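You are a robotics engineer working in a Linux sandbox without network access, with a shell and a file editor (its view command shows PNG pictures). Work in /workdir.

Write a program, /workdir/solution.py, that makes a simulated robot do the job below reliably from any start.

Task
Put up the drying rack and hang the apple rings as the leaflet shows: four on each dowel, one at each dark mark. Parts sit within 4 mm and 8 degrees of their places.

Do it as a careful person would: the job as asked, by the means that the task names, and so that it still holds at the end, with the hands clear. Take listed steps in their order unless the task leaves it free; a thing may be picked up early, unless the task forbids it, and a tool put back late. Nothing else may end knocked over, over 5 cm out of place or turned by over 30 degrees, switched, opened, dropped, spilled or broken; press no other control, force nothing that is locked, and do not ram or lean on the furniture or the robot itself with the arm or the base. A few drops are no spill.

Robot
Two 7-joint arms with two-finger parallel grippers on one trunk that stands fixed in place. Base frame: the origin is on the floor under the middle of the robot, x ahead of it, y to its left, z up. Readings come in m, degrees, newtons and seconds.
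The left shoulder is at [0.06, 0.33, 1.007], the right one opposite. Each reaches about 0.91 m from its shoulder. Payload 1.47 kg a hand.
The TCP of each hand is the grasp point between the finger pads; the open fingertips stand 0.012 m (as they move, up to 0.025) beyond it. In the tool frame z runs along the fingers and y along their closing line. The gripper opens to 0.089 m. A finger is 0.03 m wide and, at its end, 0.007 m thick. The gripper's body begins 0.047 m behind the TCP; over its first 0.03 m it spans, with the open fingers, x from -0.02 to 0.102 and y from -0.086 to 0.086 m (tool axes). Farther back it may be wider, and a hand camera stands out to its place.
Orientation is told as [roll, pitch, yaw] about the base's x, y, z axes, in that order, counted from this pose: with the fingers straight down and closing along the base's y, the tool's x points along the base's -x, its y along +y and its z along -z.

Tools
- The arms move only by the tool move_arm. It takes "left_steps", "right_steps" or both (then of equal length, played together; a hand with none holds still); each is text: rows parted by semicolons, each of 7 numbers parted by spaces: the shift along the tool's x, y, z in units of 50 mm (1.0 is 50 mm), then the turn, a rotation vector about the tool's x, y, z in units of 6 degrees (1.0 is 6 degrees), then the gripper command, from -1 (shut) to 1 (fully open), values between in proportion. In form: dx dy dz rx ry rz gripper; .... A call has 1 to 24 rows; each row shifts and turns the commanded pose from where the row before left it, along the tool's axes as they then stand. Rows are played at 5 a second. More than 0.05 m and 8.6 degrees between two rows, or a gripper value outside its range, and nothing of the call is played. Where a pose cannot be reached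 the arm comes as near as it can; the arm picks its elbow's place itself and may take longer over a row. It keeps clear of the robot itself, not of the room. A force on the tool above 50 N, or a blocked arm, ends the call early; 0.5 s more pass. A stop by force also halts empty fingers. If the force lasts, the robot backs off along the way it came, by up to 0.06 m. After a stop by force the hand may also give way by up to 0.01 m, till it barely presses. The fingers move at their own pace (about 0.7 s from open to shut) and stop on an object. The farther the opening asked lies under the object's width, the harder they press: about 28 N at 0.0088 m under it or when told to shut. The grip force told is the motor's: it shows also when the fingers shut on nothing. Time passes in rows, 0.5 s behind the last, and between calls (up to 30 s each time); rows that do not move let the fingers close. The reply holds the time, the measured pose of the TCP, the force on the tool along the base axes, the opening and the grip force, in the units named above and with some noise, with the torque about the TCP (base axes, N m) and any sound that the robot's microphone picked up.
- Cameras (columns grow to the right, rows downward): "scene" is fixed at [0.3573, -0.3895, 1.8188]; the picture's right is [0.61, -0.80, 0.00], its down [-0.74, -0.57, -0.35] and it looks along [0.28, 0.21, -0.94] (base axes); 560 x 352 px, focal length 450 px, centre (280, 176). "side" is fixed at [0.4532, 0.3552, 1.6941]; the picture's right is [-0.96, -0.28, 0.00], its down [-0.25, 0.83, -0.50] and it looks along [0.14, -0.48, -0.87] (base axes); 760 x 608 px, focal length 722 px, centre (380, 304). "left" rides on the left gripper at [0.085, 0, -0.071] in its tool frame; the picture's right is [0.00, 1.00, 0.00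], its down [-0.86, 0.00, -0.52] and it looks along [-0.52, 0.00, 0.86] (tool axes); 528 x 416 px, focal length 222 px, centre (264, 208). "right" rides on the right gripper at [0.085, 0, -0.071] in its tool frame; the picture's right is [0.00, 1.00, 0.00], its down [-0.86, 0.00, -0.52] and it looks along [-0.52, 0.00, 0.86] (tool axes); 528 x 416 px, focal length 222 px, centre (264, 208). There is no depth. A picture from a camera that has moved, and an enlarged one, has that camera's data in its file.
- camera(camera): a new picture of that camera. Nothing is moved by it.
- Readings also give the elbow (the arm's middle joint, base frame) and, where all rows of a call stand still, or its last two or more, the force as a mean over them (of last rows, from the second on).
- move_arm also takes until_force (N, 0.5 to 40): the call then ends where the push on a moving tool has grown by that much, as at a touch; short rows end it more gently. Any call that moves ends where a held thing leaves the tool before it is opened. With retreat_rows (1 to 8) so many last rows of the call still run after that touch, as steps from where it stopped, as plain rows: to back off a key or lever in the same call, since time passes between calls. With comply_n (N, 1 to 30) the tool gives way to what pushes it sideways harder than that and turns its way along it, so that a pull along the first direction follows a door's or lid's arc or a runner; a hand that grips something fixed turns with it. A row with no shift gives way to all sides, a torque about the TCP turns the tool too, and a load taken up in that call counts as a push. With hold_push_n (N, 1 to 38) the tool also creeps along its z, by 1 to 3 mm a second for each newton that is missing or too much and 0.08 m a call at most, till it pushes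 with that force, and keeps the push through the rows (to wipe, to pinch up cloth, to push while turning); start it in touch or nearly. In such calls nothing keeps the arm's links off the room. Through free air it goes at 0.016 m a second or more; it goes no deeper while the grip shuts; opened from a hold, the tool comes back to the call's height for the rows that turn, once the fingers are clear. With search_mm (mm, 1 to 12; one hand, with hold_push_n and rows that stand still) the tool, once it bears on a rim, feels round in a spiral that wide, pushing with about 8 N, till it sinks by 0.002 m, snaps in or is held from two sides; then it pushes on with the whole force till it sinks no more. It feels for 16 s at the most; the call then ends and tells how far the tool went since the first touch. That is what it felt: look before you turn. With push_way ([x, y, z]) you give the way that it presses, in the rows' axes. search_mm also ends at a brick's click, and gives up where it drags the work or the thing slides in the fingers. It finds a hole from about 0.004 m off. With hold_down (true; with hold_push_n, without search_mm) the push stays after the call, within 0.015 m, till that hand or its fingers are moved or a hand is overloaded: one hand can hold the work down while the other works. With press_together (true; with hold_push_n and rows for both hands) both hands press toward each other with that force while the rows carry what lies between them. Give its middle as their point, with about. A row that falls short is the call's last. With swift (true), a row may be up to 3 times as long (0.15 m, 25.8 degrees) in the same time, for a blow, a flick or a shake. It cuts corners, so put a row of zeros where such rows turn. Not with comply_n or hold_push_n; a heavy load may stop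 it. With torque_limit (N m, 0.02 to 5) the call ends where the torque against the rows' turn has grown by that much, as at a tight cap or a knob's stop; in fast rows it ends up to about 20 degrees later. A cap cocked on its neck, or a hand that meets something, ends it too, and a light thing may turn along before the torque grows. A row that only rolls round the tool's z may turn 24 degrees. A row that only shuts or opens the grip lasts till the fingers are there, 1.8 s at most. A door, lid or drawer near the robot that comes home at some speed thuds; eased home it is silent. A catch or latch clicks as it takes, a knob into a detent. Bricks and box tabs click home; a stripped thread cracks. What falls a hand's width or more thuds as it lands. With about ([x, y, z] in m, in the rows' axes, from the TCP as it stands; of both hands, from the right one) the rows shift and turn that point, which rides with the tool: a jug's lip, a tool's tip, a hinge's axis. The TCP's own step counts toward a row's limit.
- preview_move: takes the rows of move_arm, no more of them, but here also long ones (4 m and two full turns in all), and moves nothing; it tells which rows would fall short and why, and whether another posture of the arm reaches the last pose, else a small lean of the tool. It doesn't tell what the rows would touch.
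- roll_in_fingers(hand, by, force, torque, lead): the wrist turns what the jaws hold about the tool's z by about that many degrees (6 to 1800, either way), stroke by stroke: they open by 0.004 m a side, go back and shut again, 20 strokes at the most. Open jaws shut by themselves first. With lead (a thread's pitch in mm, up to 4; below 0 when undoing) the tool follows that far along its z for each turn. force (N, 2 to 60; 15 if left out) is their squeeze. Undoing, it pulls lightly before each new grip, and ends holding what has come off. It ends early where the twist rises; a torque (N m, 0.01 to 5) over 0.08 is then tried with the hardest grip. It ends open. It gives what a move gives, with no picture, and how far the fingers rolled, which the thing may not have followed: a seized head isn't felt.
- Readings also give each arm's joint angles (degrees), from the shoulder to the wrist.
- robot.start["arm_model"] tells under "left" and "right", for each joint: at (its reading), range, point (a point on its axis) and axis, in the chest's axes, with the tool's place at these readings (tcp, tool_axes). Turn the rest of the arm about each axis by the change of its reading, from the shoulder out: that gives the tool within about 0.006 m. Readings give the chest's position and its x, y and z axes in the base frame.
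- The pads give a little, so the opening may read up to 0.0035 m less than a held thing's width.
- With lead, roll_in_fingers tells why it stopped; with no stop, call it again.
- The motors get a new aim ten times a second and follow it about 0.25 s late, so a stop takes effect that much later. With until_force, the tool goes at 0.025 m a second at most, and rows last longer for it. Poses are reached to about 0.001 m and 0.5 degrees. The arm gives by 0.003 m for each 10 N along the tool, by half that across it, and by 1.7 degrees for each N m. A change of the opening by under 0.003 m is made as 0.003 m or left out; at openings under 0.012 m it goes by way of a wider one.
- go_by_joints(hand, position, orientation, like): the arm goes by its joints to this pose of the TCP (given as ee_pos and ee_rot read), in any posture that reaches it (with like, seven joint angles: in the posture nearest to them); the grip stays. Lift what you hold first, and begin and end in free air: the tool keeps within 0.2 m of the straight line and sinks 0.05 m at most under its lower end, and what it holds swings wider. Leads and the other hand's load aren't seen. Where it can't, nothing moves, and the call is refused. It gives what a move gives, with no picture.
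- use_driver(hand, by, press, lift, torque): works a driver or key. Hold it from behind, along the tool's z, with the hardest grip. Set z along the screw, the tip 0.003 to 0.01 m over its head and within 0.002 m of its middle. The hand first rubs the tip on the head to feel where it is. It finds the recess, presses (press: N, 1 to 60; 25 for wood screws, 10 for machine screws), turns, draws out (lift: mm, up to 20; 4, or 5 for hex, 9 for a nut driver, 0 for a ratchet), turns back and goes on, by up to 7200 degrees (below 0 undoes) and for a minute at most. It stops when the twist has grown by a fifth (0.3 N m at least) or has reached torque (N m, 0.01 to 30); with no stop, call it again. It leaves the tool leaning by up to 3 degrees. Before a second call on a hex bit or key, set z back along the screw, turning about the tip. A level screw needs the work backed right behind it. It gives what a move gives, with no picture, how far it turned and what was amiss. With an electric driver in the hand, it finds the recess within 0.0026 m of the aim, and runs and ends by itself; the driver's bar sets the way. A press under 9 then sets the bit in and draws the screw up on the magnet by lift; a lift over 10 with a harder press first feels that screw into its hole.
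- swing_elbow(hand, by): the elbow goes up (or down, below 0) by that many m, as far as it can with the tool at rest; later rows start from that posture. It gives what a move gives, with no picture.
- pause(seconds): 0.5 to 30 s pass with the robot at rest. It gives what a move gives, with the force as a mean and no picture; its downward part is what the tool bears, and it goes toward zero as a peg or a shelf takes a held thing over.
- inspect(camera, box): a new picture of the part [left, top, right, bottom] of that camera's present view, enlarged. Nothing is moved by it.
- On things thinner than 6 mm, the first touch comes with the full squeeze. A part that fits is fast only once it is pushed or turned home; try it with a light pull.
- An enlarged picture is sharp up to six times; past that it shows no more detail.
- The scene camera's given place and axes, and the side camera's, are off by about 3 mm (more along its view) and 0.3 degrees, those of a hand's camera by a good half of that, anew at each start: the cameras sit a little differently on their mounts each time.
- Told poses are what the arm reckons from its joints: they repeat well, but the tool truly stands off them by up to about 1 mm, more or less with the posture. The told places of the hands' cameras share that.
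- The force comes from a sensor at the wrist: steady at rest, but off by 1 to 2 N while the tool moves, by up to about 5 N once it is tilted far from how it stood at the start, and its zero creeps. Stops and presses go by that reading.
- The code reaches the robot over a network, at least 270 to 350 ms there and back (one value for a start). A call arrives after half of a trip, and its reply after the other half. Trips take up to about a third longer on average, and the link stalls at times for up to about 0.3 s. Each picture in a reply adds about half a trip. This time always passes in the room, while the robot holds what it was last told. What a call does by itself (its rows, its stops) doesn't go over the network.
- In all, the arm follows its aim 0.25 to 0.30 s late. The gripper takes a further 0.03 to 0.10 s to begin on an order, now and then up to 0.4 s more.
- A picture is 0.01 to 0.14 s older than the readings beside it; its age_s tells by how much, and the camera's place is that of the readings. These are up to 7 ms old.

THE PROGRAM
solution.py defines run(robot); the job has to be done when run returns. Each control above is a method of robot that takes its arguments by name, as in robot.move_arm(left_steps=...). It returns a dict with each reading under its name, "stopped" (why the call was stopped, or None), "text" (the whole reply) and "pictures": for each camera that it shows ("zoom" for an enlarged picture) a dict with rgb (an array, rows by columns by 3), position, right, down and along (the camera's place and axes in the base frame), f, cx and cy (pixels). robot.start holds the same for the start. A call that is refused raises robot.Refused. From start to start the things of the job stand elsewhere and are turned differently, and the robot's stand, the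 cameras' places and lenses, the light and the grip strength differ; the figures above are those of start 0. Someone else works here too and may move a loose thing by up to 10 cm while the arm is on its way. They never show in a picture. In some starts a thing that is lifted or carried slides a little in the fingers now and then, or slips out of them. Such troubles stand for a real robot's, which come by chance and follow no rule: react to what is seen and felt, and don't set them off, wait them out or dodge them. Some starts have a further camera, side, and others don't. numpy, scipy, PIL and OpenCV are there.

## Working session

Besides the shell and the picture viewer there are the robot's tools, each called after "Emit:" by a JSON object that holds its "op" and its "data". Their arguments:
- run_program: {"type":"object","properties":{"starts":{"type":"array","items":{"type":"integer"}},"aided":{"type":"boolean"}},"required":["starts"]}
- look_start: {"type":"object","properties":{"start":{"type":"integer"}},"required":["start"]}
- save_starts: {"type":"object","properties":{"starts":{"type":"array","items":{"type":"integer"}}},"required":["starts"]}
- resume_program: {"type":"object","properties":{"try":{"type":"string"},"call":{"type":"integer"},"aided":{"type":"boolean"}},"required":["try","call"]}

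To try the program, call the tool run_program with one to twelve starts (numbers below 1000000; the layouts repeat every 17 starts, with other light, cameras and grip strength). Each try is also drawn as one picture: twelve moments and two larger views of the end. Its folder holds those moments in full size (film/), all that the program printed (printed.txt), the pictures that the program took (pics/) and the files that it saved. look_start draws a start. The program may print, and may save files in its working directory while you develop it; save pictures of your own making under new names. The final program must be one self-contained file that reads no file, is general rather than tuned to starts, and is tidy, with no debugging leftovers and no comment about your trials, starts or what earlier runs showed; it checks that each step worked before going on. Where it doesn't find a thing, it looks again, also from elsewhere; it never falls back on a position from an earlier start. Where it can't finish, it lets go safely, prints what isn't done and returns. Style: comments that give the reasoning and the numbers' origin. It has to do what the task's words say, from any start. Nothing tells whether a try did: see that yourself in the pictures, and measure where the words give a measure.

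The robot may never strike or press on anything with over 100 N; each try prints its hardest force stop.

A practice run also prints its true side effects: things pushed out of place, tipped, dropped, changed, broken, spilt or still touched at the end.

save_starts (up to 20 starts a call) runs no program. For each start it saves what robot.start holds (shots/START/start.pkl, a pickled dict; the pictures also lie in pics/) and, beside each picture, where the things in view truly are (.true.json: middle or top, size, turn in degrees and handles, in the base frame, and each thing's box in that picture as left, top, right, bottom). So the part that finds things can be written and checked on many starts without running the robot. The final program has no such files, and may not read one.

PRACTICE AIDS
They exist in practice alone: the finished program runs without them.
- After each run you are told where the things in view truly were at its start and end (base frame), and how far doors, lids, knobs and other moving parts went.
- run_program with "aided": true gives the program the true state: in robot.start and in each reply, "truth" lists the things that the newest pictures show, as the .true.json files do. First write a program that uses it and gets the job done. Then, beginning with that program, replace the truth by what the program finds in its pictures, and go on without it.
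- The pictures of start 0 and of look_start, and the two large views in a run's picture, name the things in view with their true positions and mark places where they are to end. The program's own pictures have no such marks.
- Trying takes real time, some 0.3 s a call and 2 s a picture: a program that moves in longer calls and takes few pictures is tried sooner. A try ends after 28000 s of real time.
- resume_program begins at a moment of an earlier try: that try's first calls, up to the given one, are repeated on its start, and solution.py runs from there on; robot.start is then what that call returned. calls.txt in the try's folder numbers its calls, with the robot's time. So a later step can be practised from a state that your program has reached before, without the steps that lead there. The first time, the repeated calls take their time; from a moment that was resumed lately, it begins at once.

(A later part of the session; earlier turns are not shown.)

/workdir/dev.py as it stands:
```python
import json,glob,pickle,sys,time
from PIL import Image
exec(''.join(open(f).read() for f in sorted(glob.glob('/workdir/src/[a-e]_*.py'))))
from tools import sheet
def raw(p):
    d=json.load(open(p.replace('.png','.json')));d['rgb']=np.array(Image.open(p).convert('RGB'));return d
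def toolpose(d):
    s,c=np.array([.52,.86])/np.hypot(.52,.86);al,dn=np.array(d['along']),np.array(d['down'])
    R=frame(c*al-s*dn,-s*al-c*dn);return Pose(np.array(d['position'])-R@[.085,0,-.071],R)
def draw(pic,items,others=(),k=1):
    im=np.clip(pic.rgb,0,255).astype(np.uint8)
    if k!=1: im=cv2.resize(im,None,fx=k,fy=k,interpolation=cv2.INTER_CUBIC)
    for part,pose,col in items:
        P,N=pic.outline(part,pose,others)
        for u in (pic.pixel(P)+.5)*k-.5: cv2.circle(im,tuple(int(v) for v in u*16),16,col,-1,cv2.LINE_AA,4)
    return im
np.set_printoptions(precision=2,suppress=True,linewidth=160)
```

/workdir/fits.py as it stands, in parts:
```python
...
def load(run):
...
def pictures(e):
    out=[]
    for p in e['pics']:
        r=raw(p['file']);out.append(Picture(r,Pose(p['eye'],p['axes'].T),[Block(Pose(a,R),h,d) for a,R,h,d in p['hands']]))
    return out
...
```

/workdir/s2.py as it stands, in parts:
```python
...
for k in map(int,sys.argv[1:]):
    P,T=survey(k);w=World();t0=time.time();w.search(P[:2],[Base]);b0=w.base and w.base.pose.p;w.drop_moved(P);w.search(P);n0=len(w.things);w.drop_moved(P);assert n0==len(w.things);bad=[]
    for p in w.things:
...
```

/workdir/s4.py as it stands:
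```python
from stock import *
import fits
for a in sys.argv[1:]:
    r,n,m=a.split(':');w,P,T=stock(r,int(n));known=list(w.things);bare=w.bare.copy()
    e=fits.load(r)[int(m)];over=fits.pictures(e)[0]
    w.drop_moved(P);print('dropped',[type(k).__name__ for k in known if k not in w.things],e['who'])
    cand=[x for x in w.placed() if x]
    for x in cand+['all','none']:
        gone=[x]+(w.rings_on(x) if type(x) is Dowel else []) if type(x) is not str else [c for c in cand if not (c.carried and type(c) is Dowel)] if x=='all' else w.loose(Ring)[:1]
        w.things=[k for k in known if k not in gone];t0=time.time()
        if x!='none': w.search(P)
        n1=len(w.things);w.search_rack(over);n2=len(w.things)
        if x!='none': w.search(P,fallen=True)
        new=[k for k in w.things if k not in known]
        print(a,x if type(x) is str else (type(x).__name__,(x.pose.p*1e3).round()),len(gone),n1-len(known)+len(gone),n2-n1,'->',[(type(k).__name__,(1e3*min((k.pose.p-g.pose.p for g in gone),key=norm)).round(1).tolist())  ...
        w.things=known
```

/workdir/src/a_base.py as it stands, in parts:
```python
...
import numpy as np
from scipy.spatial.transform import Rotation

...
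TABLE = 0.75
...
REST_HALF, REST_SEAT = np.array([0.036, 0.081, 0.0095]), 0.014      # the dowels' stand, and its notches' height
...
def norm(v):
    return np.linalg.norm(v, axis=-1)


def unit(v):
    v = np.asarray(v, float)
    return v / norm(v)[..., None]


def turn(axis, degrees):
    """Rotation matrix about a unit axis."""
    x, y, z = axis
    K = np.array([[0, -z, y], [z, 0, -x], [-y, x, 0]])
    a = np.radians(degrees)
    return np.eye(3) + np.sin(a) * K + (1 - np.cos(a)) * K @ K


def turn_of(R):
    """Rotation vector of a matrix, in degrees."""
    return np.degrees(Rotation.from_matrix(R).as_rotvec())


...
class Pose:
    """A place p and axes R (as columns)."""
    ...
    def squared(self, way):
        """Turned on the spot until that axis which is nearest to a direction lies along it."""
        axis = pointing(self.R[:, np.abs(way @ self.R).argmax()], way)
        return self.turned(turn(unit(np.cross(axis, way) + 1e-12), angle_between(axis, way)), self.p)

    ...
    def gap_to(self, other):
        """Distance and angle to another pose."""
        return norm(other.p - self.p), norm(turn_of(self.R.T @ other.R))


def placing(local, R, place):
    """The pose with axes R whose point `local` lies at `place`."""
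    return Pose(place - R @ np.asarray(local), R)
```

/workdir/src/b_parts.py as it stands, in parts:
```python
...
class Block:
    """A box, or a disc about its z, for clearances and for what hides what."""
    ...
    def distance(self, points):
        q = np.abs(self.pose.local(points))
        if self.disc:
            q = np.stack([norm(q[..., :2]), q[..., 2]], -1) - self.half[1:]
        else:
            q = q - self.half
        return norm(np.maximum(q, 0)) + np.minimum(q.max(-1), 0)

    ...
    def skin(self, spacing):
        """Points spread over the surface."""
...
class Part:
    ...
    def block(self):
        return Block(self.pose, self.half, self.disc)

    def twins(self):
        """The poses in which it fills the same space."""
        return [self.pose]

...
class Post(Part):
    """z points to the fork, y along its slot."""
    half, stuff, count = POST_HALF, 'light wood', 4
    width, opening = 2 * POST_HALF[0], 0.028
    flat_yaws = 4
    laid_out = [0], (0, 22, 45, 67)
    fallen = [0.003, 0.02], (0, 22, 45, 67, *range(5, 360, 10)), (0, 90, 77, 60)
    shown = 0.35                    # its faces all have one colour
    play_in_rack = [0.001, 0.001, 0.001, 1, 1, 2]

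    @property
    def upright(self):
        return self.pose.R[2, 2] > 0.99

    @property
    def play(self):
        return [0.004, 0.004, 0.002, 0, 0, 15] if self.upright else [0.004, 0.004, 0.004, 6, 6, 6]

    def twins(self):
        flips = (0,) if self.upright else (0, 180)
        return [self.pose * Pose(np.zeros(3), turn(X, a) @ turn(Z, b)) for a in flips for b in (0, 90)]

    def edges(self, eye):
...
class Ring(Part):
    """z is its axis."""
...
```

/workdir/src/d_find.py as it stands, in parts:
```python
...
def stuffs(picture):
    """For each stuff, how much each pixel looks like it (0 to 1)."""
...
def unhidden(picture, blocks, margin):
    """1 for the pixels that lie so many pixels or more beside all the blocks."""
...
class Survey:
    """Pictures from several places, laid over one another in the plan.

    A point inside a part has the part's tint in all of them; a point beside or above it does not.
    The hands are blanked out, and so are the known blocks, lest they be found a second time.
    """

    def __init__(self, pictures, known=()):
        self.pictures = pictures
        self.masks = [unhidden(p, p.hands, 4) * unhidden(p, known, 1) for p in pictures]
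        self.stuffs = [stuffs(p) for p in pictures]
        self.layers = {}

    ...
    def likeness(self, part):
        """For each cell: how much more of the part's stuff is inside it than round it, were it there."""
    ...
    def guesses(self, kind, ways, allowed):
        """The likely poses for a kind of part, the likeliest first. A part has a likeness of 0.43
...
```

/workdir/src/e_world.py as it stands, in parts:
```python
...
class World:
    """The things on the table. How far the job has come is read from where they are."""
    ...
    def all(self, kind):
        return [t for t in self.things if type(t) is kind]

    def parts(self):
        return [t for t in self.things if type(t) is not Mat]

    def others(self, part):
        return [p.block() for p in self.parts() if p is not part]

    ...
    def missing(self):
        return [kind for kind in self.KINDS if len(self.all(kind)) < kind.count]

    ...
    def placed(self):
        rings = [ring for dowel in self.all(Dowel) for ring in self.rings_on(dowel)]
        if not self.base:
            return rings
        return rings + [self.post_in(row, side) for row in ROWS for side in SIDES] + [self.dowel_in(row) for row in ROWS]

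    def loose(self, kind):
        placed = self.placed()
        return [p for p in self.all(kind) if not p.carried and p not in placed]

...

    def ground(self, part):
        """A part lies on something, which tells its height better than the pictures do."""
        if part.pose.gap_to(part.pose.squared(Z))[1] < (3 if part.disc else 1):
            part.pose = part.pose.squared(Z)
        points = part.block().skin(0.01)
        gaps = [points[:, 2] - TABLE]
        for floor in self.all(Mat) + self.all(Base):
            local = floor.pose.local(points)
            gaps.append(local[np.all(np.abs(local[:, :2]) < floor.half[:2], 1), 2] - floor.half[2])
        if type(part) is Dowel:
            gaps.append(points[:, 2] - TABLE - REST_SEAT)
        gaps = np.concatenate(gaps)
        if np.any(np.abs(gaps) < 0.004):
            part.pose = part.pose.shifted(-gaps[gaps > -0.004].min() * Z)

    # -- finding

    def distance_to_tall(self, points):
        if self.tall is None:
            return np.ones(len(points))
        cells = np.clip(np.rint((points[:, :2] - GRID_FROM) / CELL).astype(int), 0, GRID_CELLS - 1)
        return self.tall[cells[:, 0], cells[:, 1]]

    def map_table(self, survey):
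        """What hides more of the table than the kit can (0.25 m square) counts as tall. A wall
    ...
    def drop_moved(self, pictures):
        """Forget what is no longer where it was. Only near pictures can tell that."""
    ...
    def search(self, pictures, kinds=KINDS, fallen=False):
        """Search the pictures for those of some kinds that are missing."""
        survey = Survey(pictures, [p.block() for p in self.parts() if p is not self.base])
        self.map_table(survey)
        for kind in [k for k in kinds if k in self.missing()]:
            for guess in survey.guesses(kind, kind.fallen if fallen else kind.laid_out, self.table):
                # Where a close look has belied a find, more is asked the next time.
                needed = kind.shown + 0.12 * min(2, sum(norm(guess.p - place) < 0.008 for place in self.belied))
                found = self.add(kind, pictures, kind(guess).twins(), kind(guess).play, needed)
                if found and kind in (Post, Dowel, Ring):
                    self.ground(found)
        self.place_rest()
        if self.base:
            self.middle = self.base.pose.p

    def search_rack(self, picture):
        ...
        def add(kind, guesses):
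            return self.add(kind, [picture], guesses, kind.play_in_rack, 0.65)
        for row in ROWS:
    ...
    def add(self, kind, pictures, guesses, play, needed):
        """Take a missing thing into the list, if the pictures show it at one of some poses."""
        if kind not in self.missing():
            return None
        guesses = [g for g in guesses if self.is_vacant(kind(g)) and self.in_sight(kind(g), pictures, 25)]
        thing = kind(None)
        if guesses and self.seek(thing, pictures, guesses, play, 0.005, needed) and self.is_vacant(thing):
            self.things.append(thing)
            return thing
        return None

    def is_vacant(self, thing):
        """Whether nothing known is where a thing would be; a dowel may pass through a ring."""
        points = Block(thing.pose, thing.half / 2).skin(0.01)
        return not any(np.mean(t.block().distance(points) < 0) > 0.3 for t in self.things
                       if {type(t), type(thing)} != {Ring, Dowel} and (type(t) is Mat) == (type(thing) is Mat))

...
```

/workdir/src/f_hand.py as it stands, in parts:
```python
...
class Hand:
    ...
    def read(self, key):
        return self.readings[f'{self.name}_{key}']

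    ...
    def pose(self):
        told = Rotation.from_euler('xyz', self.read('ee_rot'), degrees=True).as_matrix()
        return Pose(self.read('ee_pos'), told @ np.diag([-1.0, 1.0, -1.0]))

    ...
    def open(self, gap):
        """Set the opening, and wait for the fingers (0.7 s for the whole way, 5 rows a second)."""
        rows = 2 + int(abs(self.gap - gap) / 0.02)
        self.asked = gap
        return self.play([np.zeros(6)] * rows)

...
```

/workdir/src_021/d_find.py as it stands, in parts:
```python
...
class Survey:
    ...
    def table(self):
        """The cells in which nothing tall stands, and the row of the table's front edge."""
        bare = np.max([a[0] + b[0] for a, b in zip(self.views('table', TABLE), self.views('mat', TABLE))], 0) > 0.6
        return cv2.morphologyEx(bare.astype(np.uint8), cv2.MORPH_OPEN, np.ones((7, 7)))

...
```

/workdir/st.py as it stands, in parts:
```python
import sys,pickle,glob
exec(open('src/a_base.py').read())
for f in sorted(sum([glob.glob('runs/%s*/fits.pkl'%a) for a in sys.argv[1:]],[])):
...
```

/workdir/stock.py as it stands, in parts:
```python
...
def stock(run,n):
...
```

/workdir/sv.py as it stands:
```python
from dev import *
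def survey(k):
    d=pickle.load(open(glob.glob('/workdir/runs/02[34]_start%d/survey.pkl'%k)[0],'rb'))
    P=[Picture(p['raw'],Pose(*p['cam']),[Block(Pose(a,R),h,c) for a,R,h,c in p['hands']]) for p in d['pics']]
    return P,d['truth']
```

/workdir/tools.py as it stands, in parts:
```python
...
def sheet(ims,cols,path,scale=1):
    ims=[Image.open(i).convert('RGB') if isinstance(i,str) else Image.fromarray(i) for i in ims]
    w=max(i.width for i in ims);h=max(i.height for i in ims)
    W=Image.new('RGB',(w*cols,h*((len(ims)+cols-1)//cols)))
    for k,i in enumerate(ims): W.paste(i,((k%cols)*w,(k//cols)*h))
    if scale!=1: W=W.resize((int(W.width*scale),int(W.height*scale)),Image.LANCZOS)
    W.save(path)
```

```bash
cd /workdir && python - <<'E'
def sub(f,a,b,n=1):
    s=open(f).read();assert s.count(a)>=1,(f,a);assert n!=1 or s.count(a)==1,(f,a,s.count(a));open(f,'w').write(s.replace(a,b))
W='src/e_world.py'
sub(W,'''                found = self.add(kind, pictures, kind(guess).twins(), kind(guess).play, needed)
                if found and kind in (Post, Dowel, Ring):
                    self.ground(found)
''','''                self.add(kind, pictures, kind(guess).twins(), kind(guess).play, needed)
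        for part in self.loose(Post) + self.loose(Dowel) + self.loose(Ring):
            self.ground(part)
''')
sub(W,'''        """Take a missing thing into the list, if the pictures show it at one of some poses."""
        if kind not in self.missing():
            return None
''','''        """Take a missing thing into the list; False if the pictures show it at none of some poses."""
        if kind not in self.missing():
            return False
''')
sub(W,'''            return thing
        return None
''','''        return thing in self.things
''')
sub('s2.py',"n0=len(w.things);w.drop_moved(P);assert n0==len(w.things);bad=[]","n0=list(w.things);w.drop_moved(P);bad=[('DROP',type(x).__name__,x.pose.p,[fit(x,[q],x.play,.005,w.others(x))[1:] for q in P if norm(q.eye-x.pose.p)<.43]) for x in n0 if x not in w.things];w.things=n0")
E
cat > s2all.sh <<'E'
#!/bin/bash
cd /workdir;(python s2.py 0 1 2 3 4 5 6 7 8 > pics/s_a.txt 2>&1 & python s2.py 9 10 11 12 13 14 15 16 > pics/s_b.txt 2>&1; wait); cat pics/s_a.txt pics/s_b.txt | grep -v "missing \[\] 1 \[\]" | cut -c1-260
E
chmod +x s2all.sh; ./s2all.sh;  python s4.py 025_start54:2:46 025_start56:2:46 025_start55:4:91
```

```text
3 7s base first True missing [] 1 [('Ring', [-1.5, 0.7, 2.2, 3.4], 0), ('Ring', [-1.6, -0.0, 2.2, 3.4], 0)]
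7 8s base first True missing [] 1 [('Ring', [-0.9, 0.2, 4.0, 7.0], 0)]
Base mean [-0.41  0.19  0.    0.23] sd [0.61 0.56 0.   0.31] max [1.4  1.29 0.   0.54] min [-1.4  -0.75  0.   -0.25]
supBase mean [0.79] sd [0.11] max [0.9] min [0.54]
Post mean [-0.67 -0.06 -0.   -0.56] sd [0.62 0.67 0.   2.48] max [1.68 1.37 0.   5.55] min [-1.68 -1.37 -0.   -5.55]
supPost mean [0.58] sd [0.05] max [0.67] min [0.47]
margin mean [0.58 0.09] sd [0.05 0.03] max [0.67 0.14] min [0.47 0.04]
Dowel mean [-0.93  0.16  0.    0.17] sd [0.43 0.68 0.   0.35] max [1.61 1.3  0.   0.71] min [-1.61 -1.02  0.   -0.71]
supDowel mean [0.75] sd [0.07] max [0.83] min [0.63]
Ring mean [-0.45  0.21  0.53  0.15] sd [0.92 0.79 0.54 1.03] max [2.49 1.93 3.96 7.  ] min [-2.49 -1.93 -0.37 -1.05]
supRing mean [0.87] sd [0.06] max [0.94] min [0.65]
Mat mean [-0.61  0.29  0.    0.02] sd [0.9  0.72 0.   0.32] max [2.12 1.72 0.   0.76] min [-2.12 -0.87  0.   -0.76]
supMat mean [0.75] sd [0.08] max [0.88] min [0.51]
11 9s base first True missing ['Post'] 1 [('Post', [-0.9, -1.0, 0.0, 6.1], 0)]
14 8s base first True missing [] 1 [('Post', [0.2, -0.2, 0.0, -7.2], 0)]
Base mean [-0.93 -0.39  0.   -0.08] sd [0.58 0.87 0.   0.28] max [1.99 2.14 0.   0.44] min [-1.99 -2.14  0.   -0.44]
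supBase mean [0.84] sd [0.05] max [0.91] min [0.76]
Post mean [-0.94 -0.12 -0.   -0.28] sd [0.51 0.62 0.   2.72] max [1.7  1.37 0.   7.23] min [-1.7  -1.37 -0.   -7.23]
supPost mean [0.59] sd [0.04] max [0.67] min [0.51]
margin mean [0.59 0.09] sd [0.04 0.03] max [0.67 0.13] min [0.51 0.02]
Dowel mean [-1.12 -0.29  0.   -0.05] sd [0.6  0.67 0.   0.3 ] max [2.   1.37 0.   0.44] min [-2.   -1.37  0.   -0.44]
supDowel mean [0.79] sd [0.03] max [0.82] min [0.72]
Ring mean [-0.91 -0.29  0.42 -0.  ] sd [0.74 0.87 0.24 0.18] max [3.33 2.03 0.94 0.75] min [-3.33 -2.03 -0.94 -0.75]
supRing mean [0.89] sd [0.04] max [0.94] min [0.78]
Mat mean [-0.85 -0.66  0.    0.09] sd [0.55 0.63 0.   0.3 ] max [1.74 2.14 0.   0.62] min [-1.74 -2.14  0.   -0.62]
supMat mean [0.76] sd [0.08] max [0.86] min [0.61]
dropped [] find_base_again
025_start54:2:46 ('Ring', array([ 774., -184.,  867.])) 1 0 0 -> [] 9s
025_start54:2:46 ('Ring', array([ 770., -144.,  867.])) 1 0 0 -> [] 10s
025_start54:2:46 ('Ring', array([ 765., -102.,  867.])) 1 0 0 -> [] 10s
025_start54:2:46 ('Ring', array([760., -59., 868.])) 1 0 1 -> [('Ring', [-1.1, 5.9, -0.1])] 3s
025_start54:2:46 ('Post', array([755.,   2., 799.])) 1 0 0 -> [('Post', [-181.6, -131.8, -36.3])] 9s
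025_start54:2:46 ('Post', array([ 778., -206.,  798.])) 1 0 0 -> [('Post', [-204.9, 76.3, -36.1])] 10s
025_start54:2:46 ('Post', array([679.,  -7., 798.])) 1 0 0 -> [('Post', [-105.9, -123.0, -36.0])] 9s
025_start54:2:46 ('Post', array([ 702., -215.,  798.])) 1 0 1 -> [('Post', [-0.8, -1.6, -0.3])] 1s
025_start54:2:46 all 8 0 5 -> [('Post', [-0.8, -1.6, -0.3]), ('Ring', [-1.1, 5.9, -0.1]), ('Ring', [-1.4, 8.9, 0.1]), ('Ring', [-2.9, 7.5, 0.0]), ('Ring', [-2.1, 9.5, -0.0]), ('Post', [-129.1, 84.6, -36.0])] 15s
025_start54:2:46 none 1 0 0 -> [] 1s
dropped [] find_base_again
025_start56:2:46 ('Ring', array([ 778., -169.,  867.])) 1 0 0 -> [] 10s
025_start56:2:46 ('Ring', array([ 777., -128.,  867.])) 1 0 0 -> [] 10s
025_start56:2:46 ('Ring', array([775., -86., 867.])) 1 0 0 -> [] 10s
025_start56:2:46 ('Ring', array([773., -43., 867.])) 1 0 0 -> [] 10s
025_start56:2:46 ('Post', array([772.,  15., 798.])) 1 0 0 -> [('Post', [-181.0, -97.3, -28.6])] 9s
025_start56:2:46 ('Post', array([ 779., -194.,  798.])) 1 0 0 -> [('Post', [-188.4, 112.1, -29.3])] 9s
025_start56:2:46 ('Post', array([696.,  13., 797.])) 1 0 0 -> [('Post', [-105.1, -95.1, -28.5])] 9s
025_start56:2:46 ('Post', array([ 703., -197.,  798.])) 1 0 1 -> [('Post', [-0.7, 0.8, -0.8])] 1s
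025_start56:2:46 all 8 0 5 -> [('Post', [-0.7, 0.8, -0.8]), ('Ring', [0.0, 6.2, -0.1]), ('Ring', [1.1, 1.4, -0.0]), ('Ring', [-0.8, 3.0, 0.1]), ('Ring', [-1.3, 6.3, -0.2]), ('Post', [-105.1, -95.1, -28.5])] 15s
025_start56:2:46 none 1 0 0 -> [] 1s
dropped [] find_base_again
025_start55:4:91 ('Ring', array([ 762., -112.,  825.])) 1 0 1 -> [('Ring', [0.4, -2.7, -0.0])] 4s
025_start55:4:91 ('Ring', array([761., -70., 825.])) 1 0 0 -> [] 11s
025_start55:4:91 ('Ring', array([759., -28., 825.])) 1 0 1 -> [('Ring', [0.7, -0.2, 0.0])] 4s
025_start55:4:91 ('Ring', array([758.,  14., 825.])) 1 0 0 -> [] 10s
025_start55:4:91 ('Ring', array([682., -18., 866.])) 1 0 1 -> [('Ring', [1.2, -6.0, -0.0])] 3s
025_start55:4:91 ('Ring', array([680.,  30., 866.])) 1 0 1 -> [('Ring', [0.3, -5.7, 0.2])] 2s
025_start55:4:91 ('Post', array([758.,  56., 797.])) 1 0 0 -> [] 9s
025_start55:4:91 ('Post', array([ 765., -153.,  800.])) 1 0 0 -> [] 9s
025_start55:4:91 ('Post', array([681.,  54., 798.])) 1 0 0 -> [] 9s
025_start55:4:91 ('Post', array([ 689., -156.,  797.])) 1 0 0 -> [] 9s
025_start55:4:91 ('Dowel', array([760., -49., 831.])) 5 0 1 -> [('Dowel', [-77.9, 4.7, 5.8])] 12s
025_start55:4:91 all 11 0 3 -> [('Dowel', [0.9, -46.6, -35.2]), ('Ring', [0.3, -5.7, 0.2]), ('Ring', [1.2, -6.0, -0.0])] 22s
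025_start55:4:91 none 1 0 0 -> [] 3s
```

```bash
cd /workdir && cat > s5.py <<'E'
from stock import *
import fits
ims=[]
for a in sys.argv[1:]:
    r,n,m=a.split(':');w,P,T=stock(r,int(n));known=list(w.things)
    e=fits.load(r)[int(m)];over=fits.pictures(e)[0];items=[]
    for x in [x for x in w.placed() if x]:
        pose,s,c=fit(x,[over],x.play_in_rack,.005,w.others(x));items.append((x,pose,(0,0,255)))
        print(type(x).__name__,(x.pose.p*1e3).round(),'%.2f'%s,c,(1e3*(pose.p-x.pose.p)).round(1))
    ims.append(draw(over,items,k=1.5))
sheet(ims,2,'pics/f.png',1)
E
python s5.py 025_start56:2:46 025_start55:4:91; cat > s6.py <<'E'
from sv import *
P,T=survey(int(sys.argv[1]));w=World();w.search(P[:2],[Base]);w.drop_moved(P);S=Survey(P);w.map_table(S)
for g in S.guesses(Post,Post.laid_out,w.table):
    c=np.rint((g.p[:2]-GRID_FROM)/CELL).astype(int);print(g.p,S.likeness(Post(Pose(g.p*Z,g.R)))[tuple(c)],[fit(Post(x),P,Post(x).play,.005,w.others(None))[1:] for x in Post(g).twins()],w.is_vacant(Post(g)))
for t in T:
    if 'forked' in t['name']:
        c=np.rint((t['centre'][:2]-GRID_FROM)/CELL).astype(int);print(t['centre'],S.likeness(Post(Pose([0,0,.793])))[c[0]-1:c[0]+2,c[1]-1:c[1]+2].max(),w.table[tuple(c)])
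E
python s6.py 11
```

```text
Ring [ 778. -169.  867.] 0.78 126 [-1.4  6.3 -0.2]
Ring [ 777. -128.  867.] 0.22 129 [ 0.2 -1.2  0.3]
Ring [775. -86. 867.] 0.80 47 [-0.2  3.1  0. ]
Ring [773. -43. 867.] 0.81 117 [ 0.9  1.4 -0. ]
Post [771.  16. 798.] 0.52 77 [ 0.1  0.1 -0.1]
Post [ 778. -194.  798.] 0.29 13 [-0.3  0.5 -0.4]
Post [695.  13. 797.] 0.00 7 [0. 0. 0.]
Post [ 703. -197.  798.] 0.77 100 [-0.5  0.4 -0.3]
Ring [ 760. -114.  825.] 0.77 116 [ 2.2 -0.2  0.1]
Ring [759. -72. 825.] 0.74 47 [ 0.2 -0.6  0.1]
Ring [757. -30. 825.] 0.81 117 [2.5 2.2 0.1]
Ring [756.  12. 825.] 0.73 126 [ 2.   2.7 -0. ]
Ring [682. -18. 866.] 0.18 98 [0.6 0.6 0. ]
Ring [680.  30. 866.] 0.75 87 [ 0.2 -5.6  0. ]
Post [755.  54. 797.] 0.55 84 [1.  1.1 0.9]
Post [ 763. -156.  800.] 0.54 87 [ 0.5  0.7 -0.1]
Post [679.  52. 798.] 0.00 2 [0. 0. 0.]
Post [ 687. -158.  797.] 0.70 23 [0.5 0.1 0. ]
Dowel [758. -51. 831.] 0.68 87 [2.3 2.9 0.1]
[ 0.59 -0.19  0.79] 0.53707963 [(np.float64(0.5513190374583192), 618), (np.float64(0.5095374130432105), 565)] True
[ 0.53 -0.34  0.79] 0.49850935 [(np.float64(0.46496143764046577), 571), (np.float64(0.32363735658768217), 483)] True
[0.56 0.14 0.79] 0.49046594 [(np.float64(0.5989983414222766), 722), (np.float64(0.5146664229416296), 693)] True
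[0.56 0.2  0.79] 0.45854154 [(np.float64(0.30015395505580156), 508), (np.float64(0.29409816219997975), 489)] True
[0.562, 0.198, 0.793] 0.45854154 1
[0.56, 0.14, 0.793] 0.49046594 1
[0.595, -0.19, 0.793] 0.53707963 1
[0.533, -0.343, 0.793] 0.49850935 1
```

View /workdir/pics/f.png

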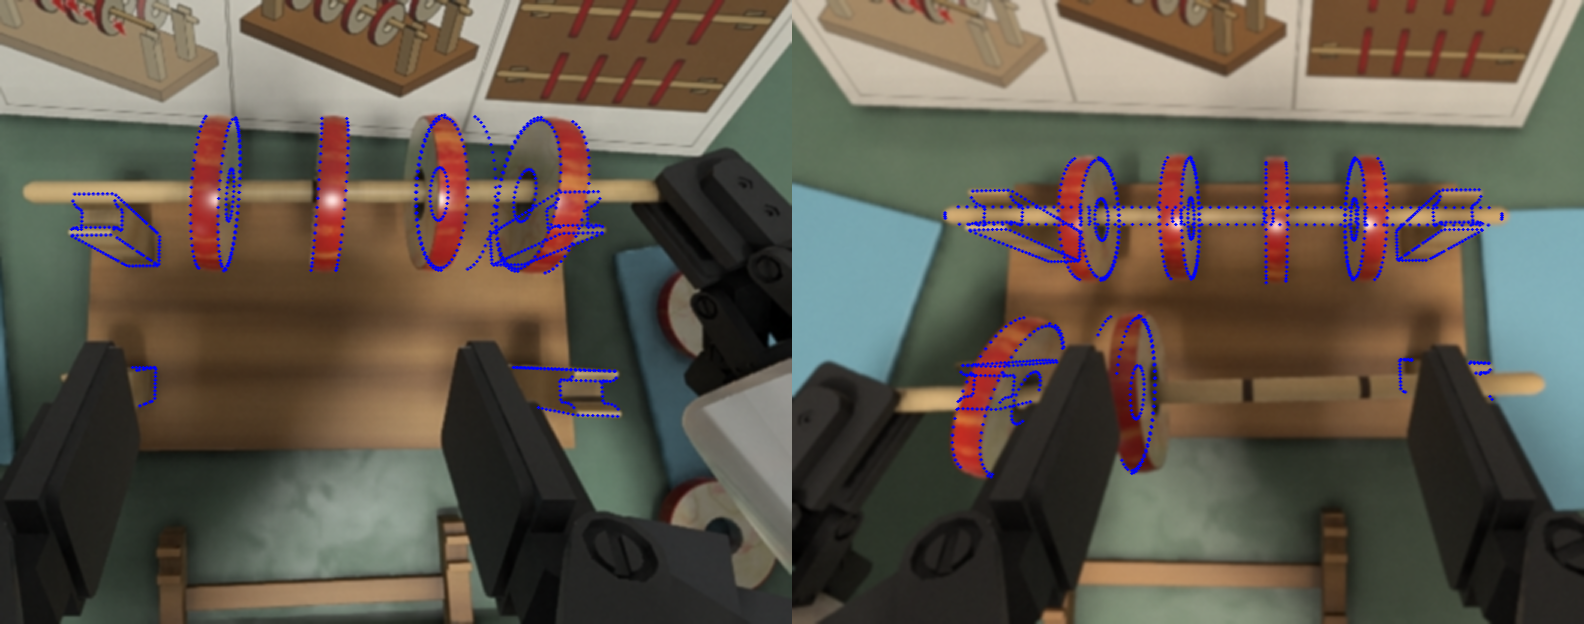

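```bash
cd /workdir && python - <<'E'
def sub(f,a,b,n=1):
    s=open(f).read();assert s.count(a)>=1,(f,a);assert n!=1 or s.count(a)==1,(f,a,s.count(a));open(f,'w').write(s.replace(a,b))
def between(f,a,b,new):
    s=open(f).read();i=s.index(a);j=s.index(b,i);open(f,'w').write(s[:i]+new+s[j:])
A,B,D,W='src/a_base.py','src/b_parts.py','src/d_find.py','src/e_world.py'
sub(A,'from scipy.spatial','from scipy.optimize import linprog\nfrom scipy.spatial')
sub(A,'''        return norm(other.p - self.p), norm(turn_of(self.R.T @ other.R))
''','''        return norm(other.p - self.p), norm(turn_of(self.R.T @ other.R))

    def is_near(self, other, distance, angle):
        return bool(np.all(np.less(self.gap_to(other), (distance, angle))))
''')
sub(B,'''    def twins(self):
        """The poses in which it fills the same space."""''','''    def twins(self):
        """The poses in which it fills much the same space."""''')
sub(B,'''        flips = (0,) if self.upright else (0, 180)
        return [self.pose * Pose(np.zeros(3), turn(X, a) @ turn(Z, b)) for a in flips for b in (0, 90)]
''','''        turns = itertools.product([0], range(0, 180, 15)) if self.upright else itertools.product((0, 180), (0, 90))
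        return [self.pose * Pose(np.zeros(3), turn(X, flip) @ turn(Z, roll)) for flip, roll in turns]
''')
sub(B,'''    flat_yaws = 4
    laid_out = [0], (0, 22, 45, 67)
    fallen = [0.003, 0.02], (0, 22, 45, 67, *range(5, 360, 10)), (0, 90, 77, 60)
''','''    flat_yaws = 1
    laid_out = [0], [0]
    fallen = [0.003, 0.02], range(0, 360, 10), (0, 90, 77, 60)
''')
sub(B,'[0.004, 0.004, 0.002, 0, 0, 15]','[0.004, 0.004, 0.002, 0, 0, 8]')
between(D,'''    The hands are blanked out''','''        self.layers = {}''','''    What the known blocks of a stuff cover does not count, lest they be found a second time.
    """

    def __init__(self, pictures, known):
        self.pictures = pictures
        self.masks = [unhidden(p, p.hands, 4) for p in pictures]
        self.stuffs = [{name: like * unhidden(p, known.get(name, ()), 2) for name, like in stuffs(p).items()} for p in pictures]
''')
between(W,'    def ground(self, part):','    # -- finding','''    def ground(self, part):
        """A part lies on something, which tells its height and tilt better than the pictures do:
        its underside takes the lowest plane that clears all beneath it. Where that hangs on the
        last 2 mm of an edge, the pictures decide."""
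        level = part.pose.squared(Z)
        thick = np.abs(level.R[2]) @ part.half
        outline = (Block(level, part.half, part.disc).skin(0.01) - level.p) * [1, 1, 0]
        under = np.vstack([share * outline for share in (1, 0.8, 0.6, 0.4)])
        floors = [t.block() for t in self.all(Mat) + self.all(Base) + self.all(Ring) if t.pose.p[2] < level.p[2] - thick]
        on_stand = type(part) is Dowel and abs(level.p[2] - thick - TABLE - REST_SEAT) < 0.004
        rests = []
        for margin in (-0.002, 0.002):
            heights = np.full(len(under), TABLE + REST_SEAT * on_stand)
            for floor in floors:
                over = floor.distance(under + np.r_[level.p[:2], floor.pose.p[2]]) < margin
                heights[over] = np.maximum(heights[over], floor.pose.p[2] + floor.half[2])
            a, b, height = linprog(Z, -(under + Z), -heights, bounds=(None, None)).x
            rests.append(Pose(np.r_[level.p[:2], height + thick], level.squared(unit([-a, -b, 1])).R))
        best = min(rests, key=lambda pose: pose.gap_to(part.pose)[1])
        if best.is_near(part.pose, 0.007, 9):
            part.pose = best

''')
sub(W,'''        survey = Survey(pictures, [p.block() for p in self.parts() if p is not self.base])
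''','''        survey = Survey(pictures, {Ring.stuff: [r.block() for r in self.all(Ring)],
                                   Post.stuff: [p.block() for p in self.all(Post) + self.all(Dowel)] + self.rest})
''')
sub(W,'kind.play_in_rack, 0.65)','kind.play_in_rack, kind.shown + 0.1)')
between(W,'''        guesses = [g for g in guesses if self.is_vacant''','''    def is_vacant(''','''        fits = [fit(kind(g), pictures, play, 0.005, self.others(None)) for g in guesses if self.is_vacant(kind(g))]
        for pose, support, count in sorted(fits, key=lambda found: -found[1]):
            if support >= needed and count >= 25 and self.is_vacant(kind(pose)):
                self.things.append(kind(pose))
                return True
        return False

''')
E
./s2all.sh;  python s4.py 025_start56:2:46 025_start55:4:91
```

```text
1 13s base first True missing [] 1 [('Ring', [0.3, 1.5, -4.5, -9.0], 9)]
Base mean [-0.41  0.19  0.    0.23] sd [0.61 0.56 0.   0.31] max [1.4  1.29 0.   0.54] min [-1.4  -0.75  0.   -0.25]
supBase mean [0.79] sd [0.11] max [0.9] min [0.54]
Post mean [-0.67 -0.05 -0.   -0.21] sd [0.62 0.71 0.   2.12] max [1.71 1.7  0.   4.94] min [-1.71 -1.7  -0.   -4.94]
supPost mean [0.58] sd [0.05] max [0.67] min [0.47]
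margin mean [0.58 0.  ] sd [0.05 0.01] max [0.67 0.03] min [ 0.47 -0.03]
Dowel mean [-0.93  0.16  0.    0.17] sd [0.43 0.68 0.   0.35] max [1.61 1.3  0.   0.71] min [-1.61 -1.02  0.   -0.71]
supDowel mean [0.75] sd [0.07] max [0.83] min [0.63]
Ring mean [-0.45  0.21  0.36 -0.2 ] sd [0.92 0.79 0.61 1.07] max [2.49 1.93 4.5  9.  ] min [-2.49 -1.93 -4.5  -9.  ]
supRing mean [0.87] sd [0.06] max [0.94] min [0.65]
Mat mean [-0.61  0.29  0.    0.02] sd [0.9  0.72 0.   0.32] max [2.12 1.72 0.   0.76] min [-2.12 -0.87  0.   -0.76]
supMat mean [0.75] sd [0.08] max [0.88] min [0.5]
9 13s base first True missing [] 1 [('Ring', [0.4, 1.9, -3.5, -0.6], 12)]
10 13s base first True missing [] 1 [('Ring', [-1.1, 0.7, -3.5, -6.0], 6)]
16 11s base first True missing [] 1 [('Ring', [0.8, -1.1, -3.5, -7.0], 7)]
Base mean [-0.93 -0.39  0.   -0.08] sd [0.58 0.87 0.   0.28] max [1.99 2.14 0.   0.44] min [-1.99 -2.14  0.   -0.44]
supBase mean [0.84] sd [0.05] max [0.91] min [0.76]
Post mean [-0.97 -0.14 -0.   -0.31] sd [0.51 0.65 0.   2.05] max [1.71 1.38 0.   4.02] min [-1.71 -1.38 -0.   -3.69]
supPost mean [0.59] sd [0.04] max [0.67] min [0.51]
margin mean [0.59 0.  ] sd [0.04 0.01] max [0.67 0.01] min [ 0.51 -0.01]
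Dowel mean [-1.12 -0.29  0.   -0.06] sd [0.6  0.67 0.   0.3 ] max [2.   1.37 0.   0.44] min [-2.   -1.37  0.   -0.44]
supDowel mean [0.79] sd [0.03] max [0.82] min [0.72]
Ring mean [-0.91 -0.29  0.25 -0.24] sd [0.74 0.87 0.87 1.15] max [3.33 2.03 3.55 7.  ] min [-3.33 -2.03 -3.55 -7.  ]
supRing mean [0.89] sd [0.04] max [0.94] min [0.78]
Mat mean [-0.85 -0.66  0.    0.09] sd [0.55 0.63 0.   0.3 ] max [1.74 2.14 0.   0.62] min [-1.74 -2.14  0.   -0.62]
supMat mean [0.76] sd [0.08] max [0.86] min [0.61]
dropped [] find_base_again
025_start56:2:46 ('Ring', array([ 778., -169.,  867.])) 1 0 1 -> [('Ring', [-1.3, 6.3, -0.2])] 2s
025_start56:2:46 ('Ring', array([ 777., -128.,  867.])) 1 0 1 -> [('Ring', [0.0, 6.2, -0.1])] 2s
025_start56:2:46 ('Ring', array([775., -86., 867.])) 1 0 1 -> [('Ring', [-0.8, 3.0, 0.1])] 2s
025_start56:2:46 ('Ring', array([773., -43., 867.])) 1 0 1 -> [('Ring', [1.1, 1.4, -0.0])] 2s
025_start56:2:46 ('Post', array([772.,  15., 798.])) 1 0 1 -> [('Post', [-0.3, 1.0, -0.2])] 1s
025_start56:2:46 ('Post', array([ 779., -194.,  798.])) 1 0 0 -> [] 8s
025_start56:2:46 ('Post', array([696.,  13., 797.])) 1 0 0 -> [] 8s
025_start56:2:46 ('Post', array([ 703., -197.,  798.])) 1 0 1 -> [('Post', [-0.7, 0.8, -0.8])] 1s
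025_start56:2:46 all 8 0 6 -> [('Post', [-0.3, 1.0, -0.2]), ('Post', [-0.7, 0.8, -0.8]), ('Ring', [0.0, 6.2, -0.1]), ('Ring', [1.1, 1.4, -0.0]), ('Ring', [-0.8, 3.0, 0.1]), ('Ring', [-1.3, 6.3, -0.2])] 13s
025_start56:2:46 none 1 0 0 -> [] 1s
dropped [] find_base_again
025_start55:4:91 ('Ring', array([ 762., -112.,  825.])) 1 0 1 -> [('Ring', [0.4, -2.7, -0.0])] 3s
025_start55:4:91 ('Ring', array([761., -70., 825.])) 1 0 1 -> [('Ring', [-0.0, -2.9, 0.1])] 3s
025_start55:4:91 ('Ring', array([759., -28., 825.])) 1 0 1 -> [('Ring', [0.7, -0.2, 0.0])] 3s
025_start55:4:91 ('Ring', array([758.,  14., 825.])) 1 0 1 -> [('Ring', [-0.1, 0.4, -0.1])] 4s
025_start55:4:91 ('Ring', array([682., -18., 866.])) 1 0 1 -> [('Ring', [1.2, -6.0, -0.0])] 2s
025_start55:4:91 ('Ring', array([680.,  30., 866.])) 1 0 1 -> [('Ring', [0.3, -5.7, 0.2])] 2s
025_start55:4:91 ('Post', array([758.,  56., 797.])) 1 0 1 -> [('Post', [-0.3, 0.2, -0.3])] 1s
025_start55:4:91 ('Post', array([ 765., -153.,  800.])) 1 0 1 -> [('Post', [-1.2, -1.9, -3.1])] 1s
025_start55:4:91 ('Post', array([681.,  54., 798.])) 1 0 0 -> [] 8s
025_start55:4:91 ('Post', array([ 689., -156.,  797.])) 1 0 0 -> [] 8s
025_start55:4:91 ('Dowel', array([760., -49., 831.])) 5 0 5 -> [('Dowel', [0.2, 0.6, -0.1]), ('Ring', [0.7, -0.2, -0.1]), ('Ring', [0.4, -2.7, -0.1]), ('Ring', [0.1, -2.9, 0.0]), ('Ring', [-0.0, 0.4, -0.2])] 7s
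025_start55:4:91 all 11 0 7 -> [('Dowel', [0.1, 0.6, -0.1]), ('Ring', [0.3, -5.7, 0.2]), ('Ring', [1.2, -6.0, -0.0]), ('Ring', [0.7, -0.2, -0.1]), ('Ring', [0.4, -2.7, -0.1]), ('Ring', [-0.0, -2.8, 0.0]), ('Ring', [-0.0, 0.4, -0.2])] 17s
025_start55:4:91 none 1 0 0 -> [] 2s
```

```bash
cd /workdir && python - <<'E'
def sub(f,a,b,n=1):
    s=open(f).read();assert s.count(a)>=1,(f,a);assert n!=1 or s.count(a)==1,(f,a,s.count(a));open(f,'w').write(s.replace(a,b))
W='src/e_world.py'
sub(W,'''        floors = [t.block() for t in self.all(Mat) + self.all(Base) + self.all(Ring) if t.pose.p[2] < level.p[2] - thick]
''','''        lower = [t for t in self.all(Base) + self.all(Ring) if t.pose.p[2] < level.p[2] - thick / 2]
''')
sub(W,'''            for floor in floors:
                over = floor.distance(''','''            for floor in self.all(Mat) + lower:
                over = floor.block().distance(''')
E
./s2all.sh | grep -v "^sup\|^Mat\|^Base\|^margin"
```

```text
Post mean [-0.67 -0.05 -0.   -0.21] sd [0.62 0.71 0.   2.12] max [1.71 1.7  0.   4.94] min [-1.71 -1.7  -0.   -4.94]
Dowel mean [-0.93  0.16  0.    0.17] sd [0.43 0.68 0.   0.35] max [1.61 1.3  0.   0.71] min [-1.61 -1.02  0.   -0.71]
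Ring mean [-0.45  0.21  0.42 -0.08] sd [0.92 0.79 0.22 0.25] max [2.49 1.93 0.56 1.27] min [-2.49 -1.93 -0.56 -1.27]
Post mean [-0.97 -0.14 -0.   -0.31] sd [0.51 0.65 0.   2.05] max [1.71 1.38 0.   4.02] min [-1.71 -1.38 -0.   -3.69]
Dowel mean [-1.12 -0.29  0.   -0.06] sd [0.6  0.67 0.   0.3 ] max [2.   1.37 0.   0.44] min [-2.   -1.37  0.   -0.44]
Ring mean [-0.91 -0.29  0.41 -0.03] sd [0.74 0.87 0.25 0.25] max [3.33 2.03 0.82 1.21] min [-3.33 -2.03 -0.82 -1.21]
```

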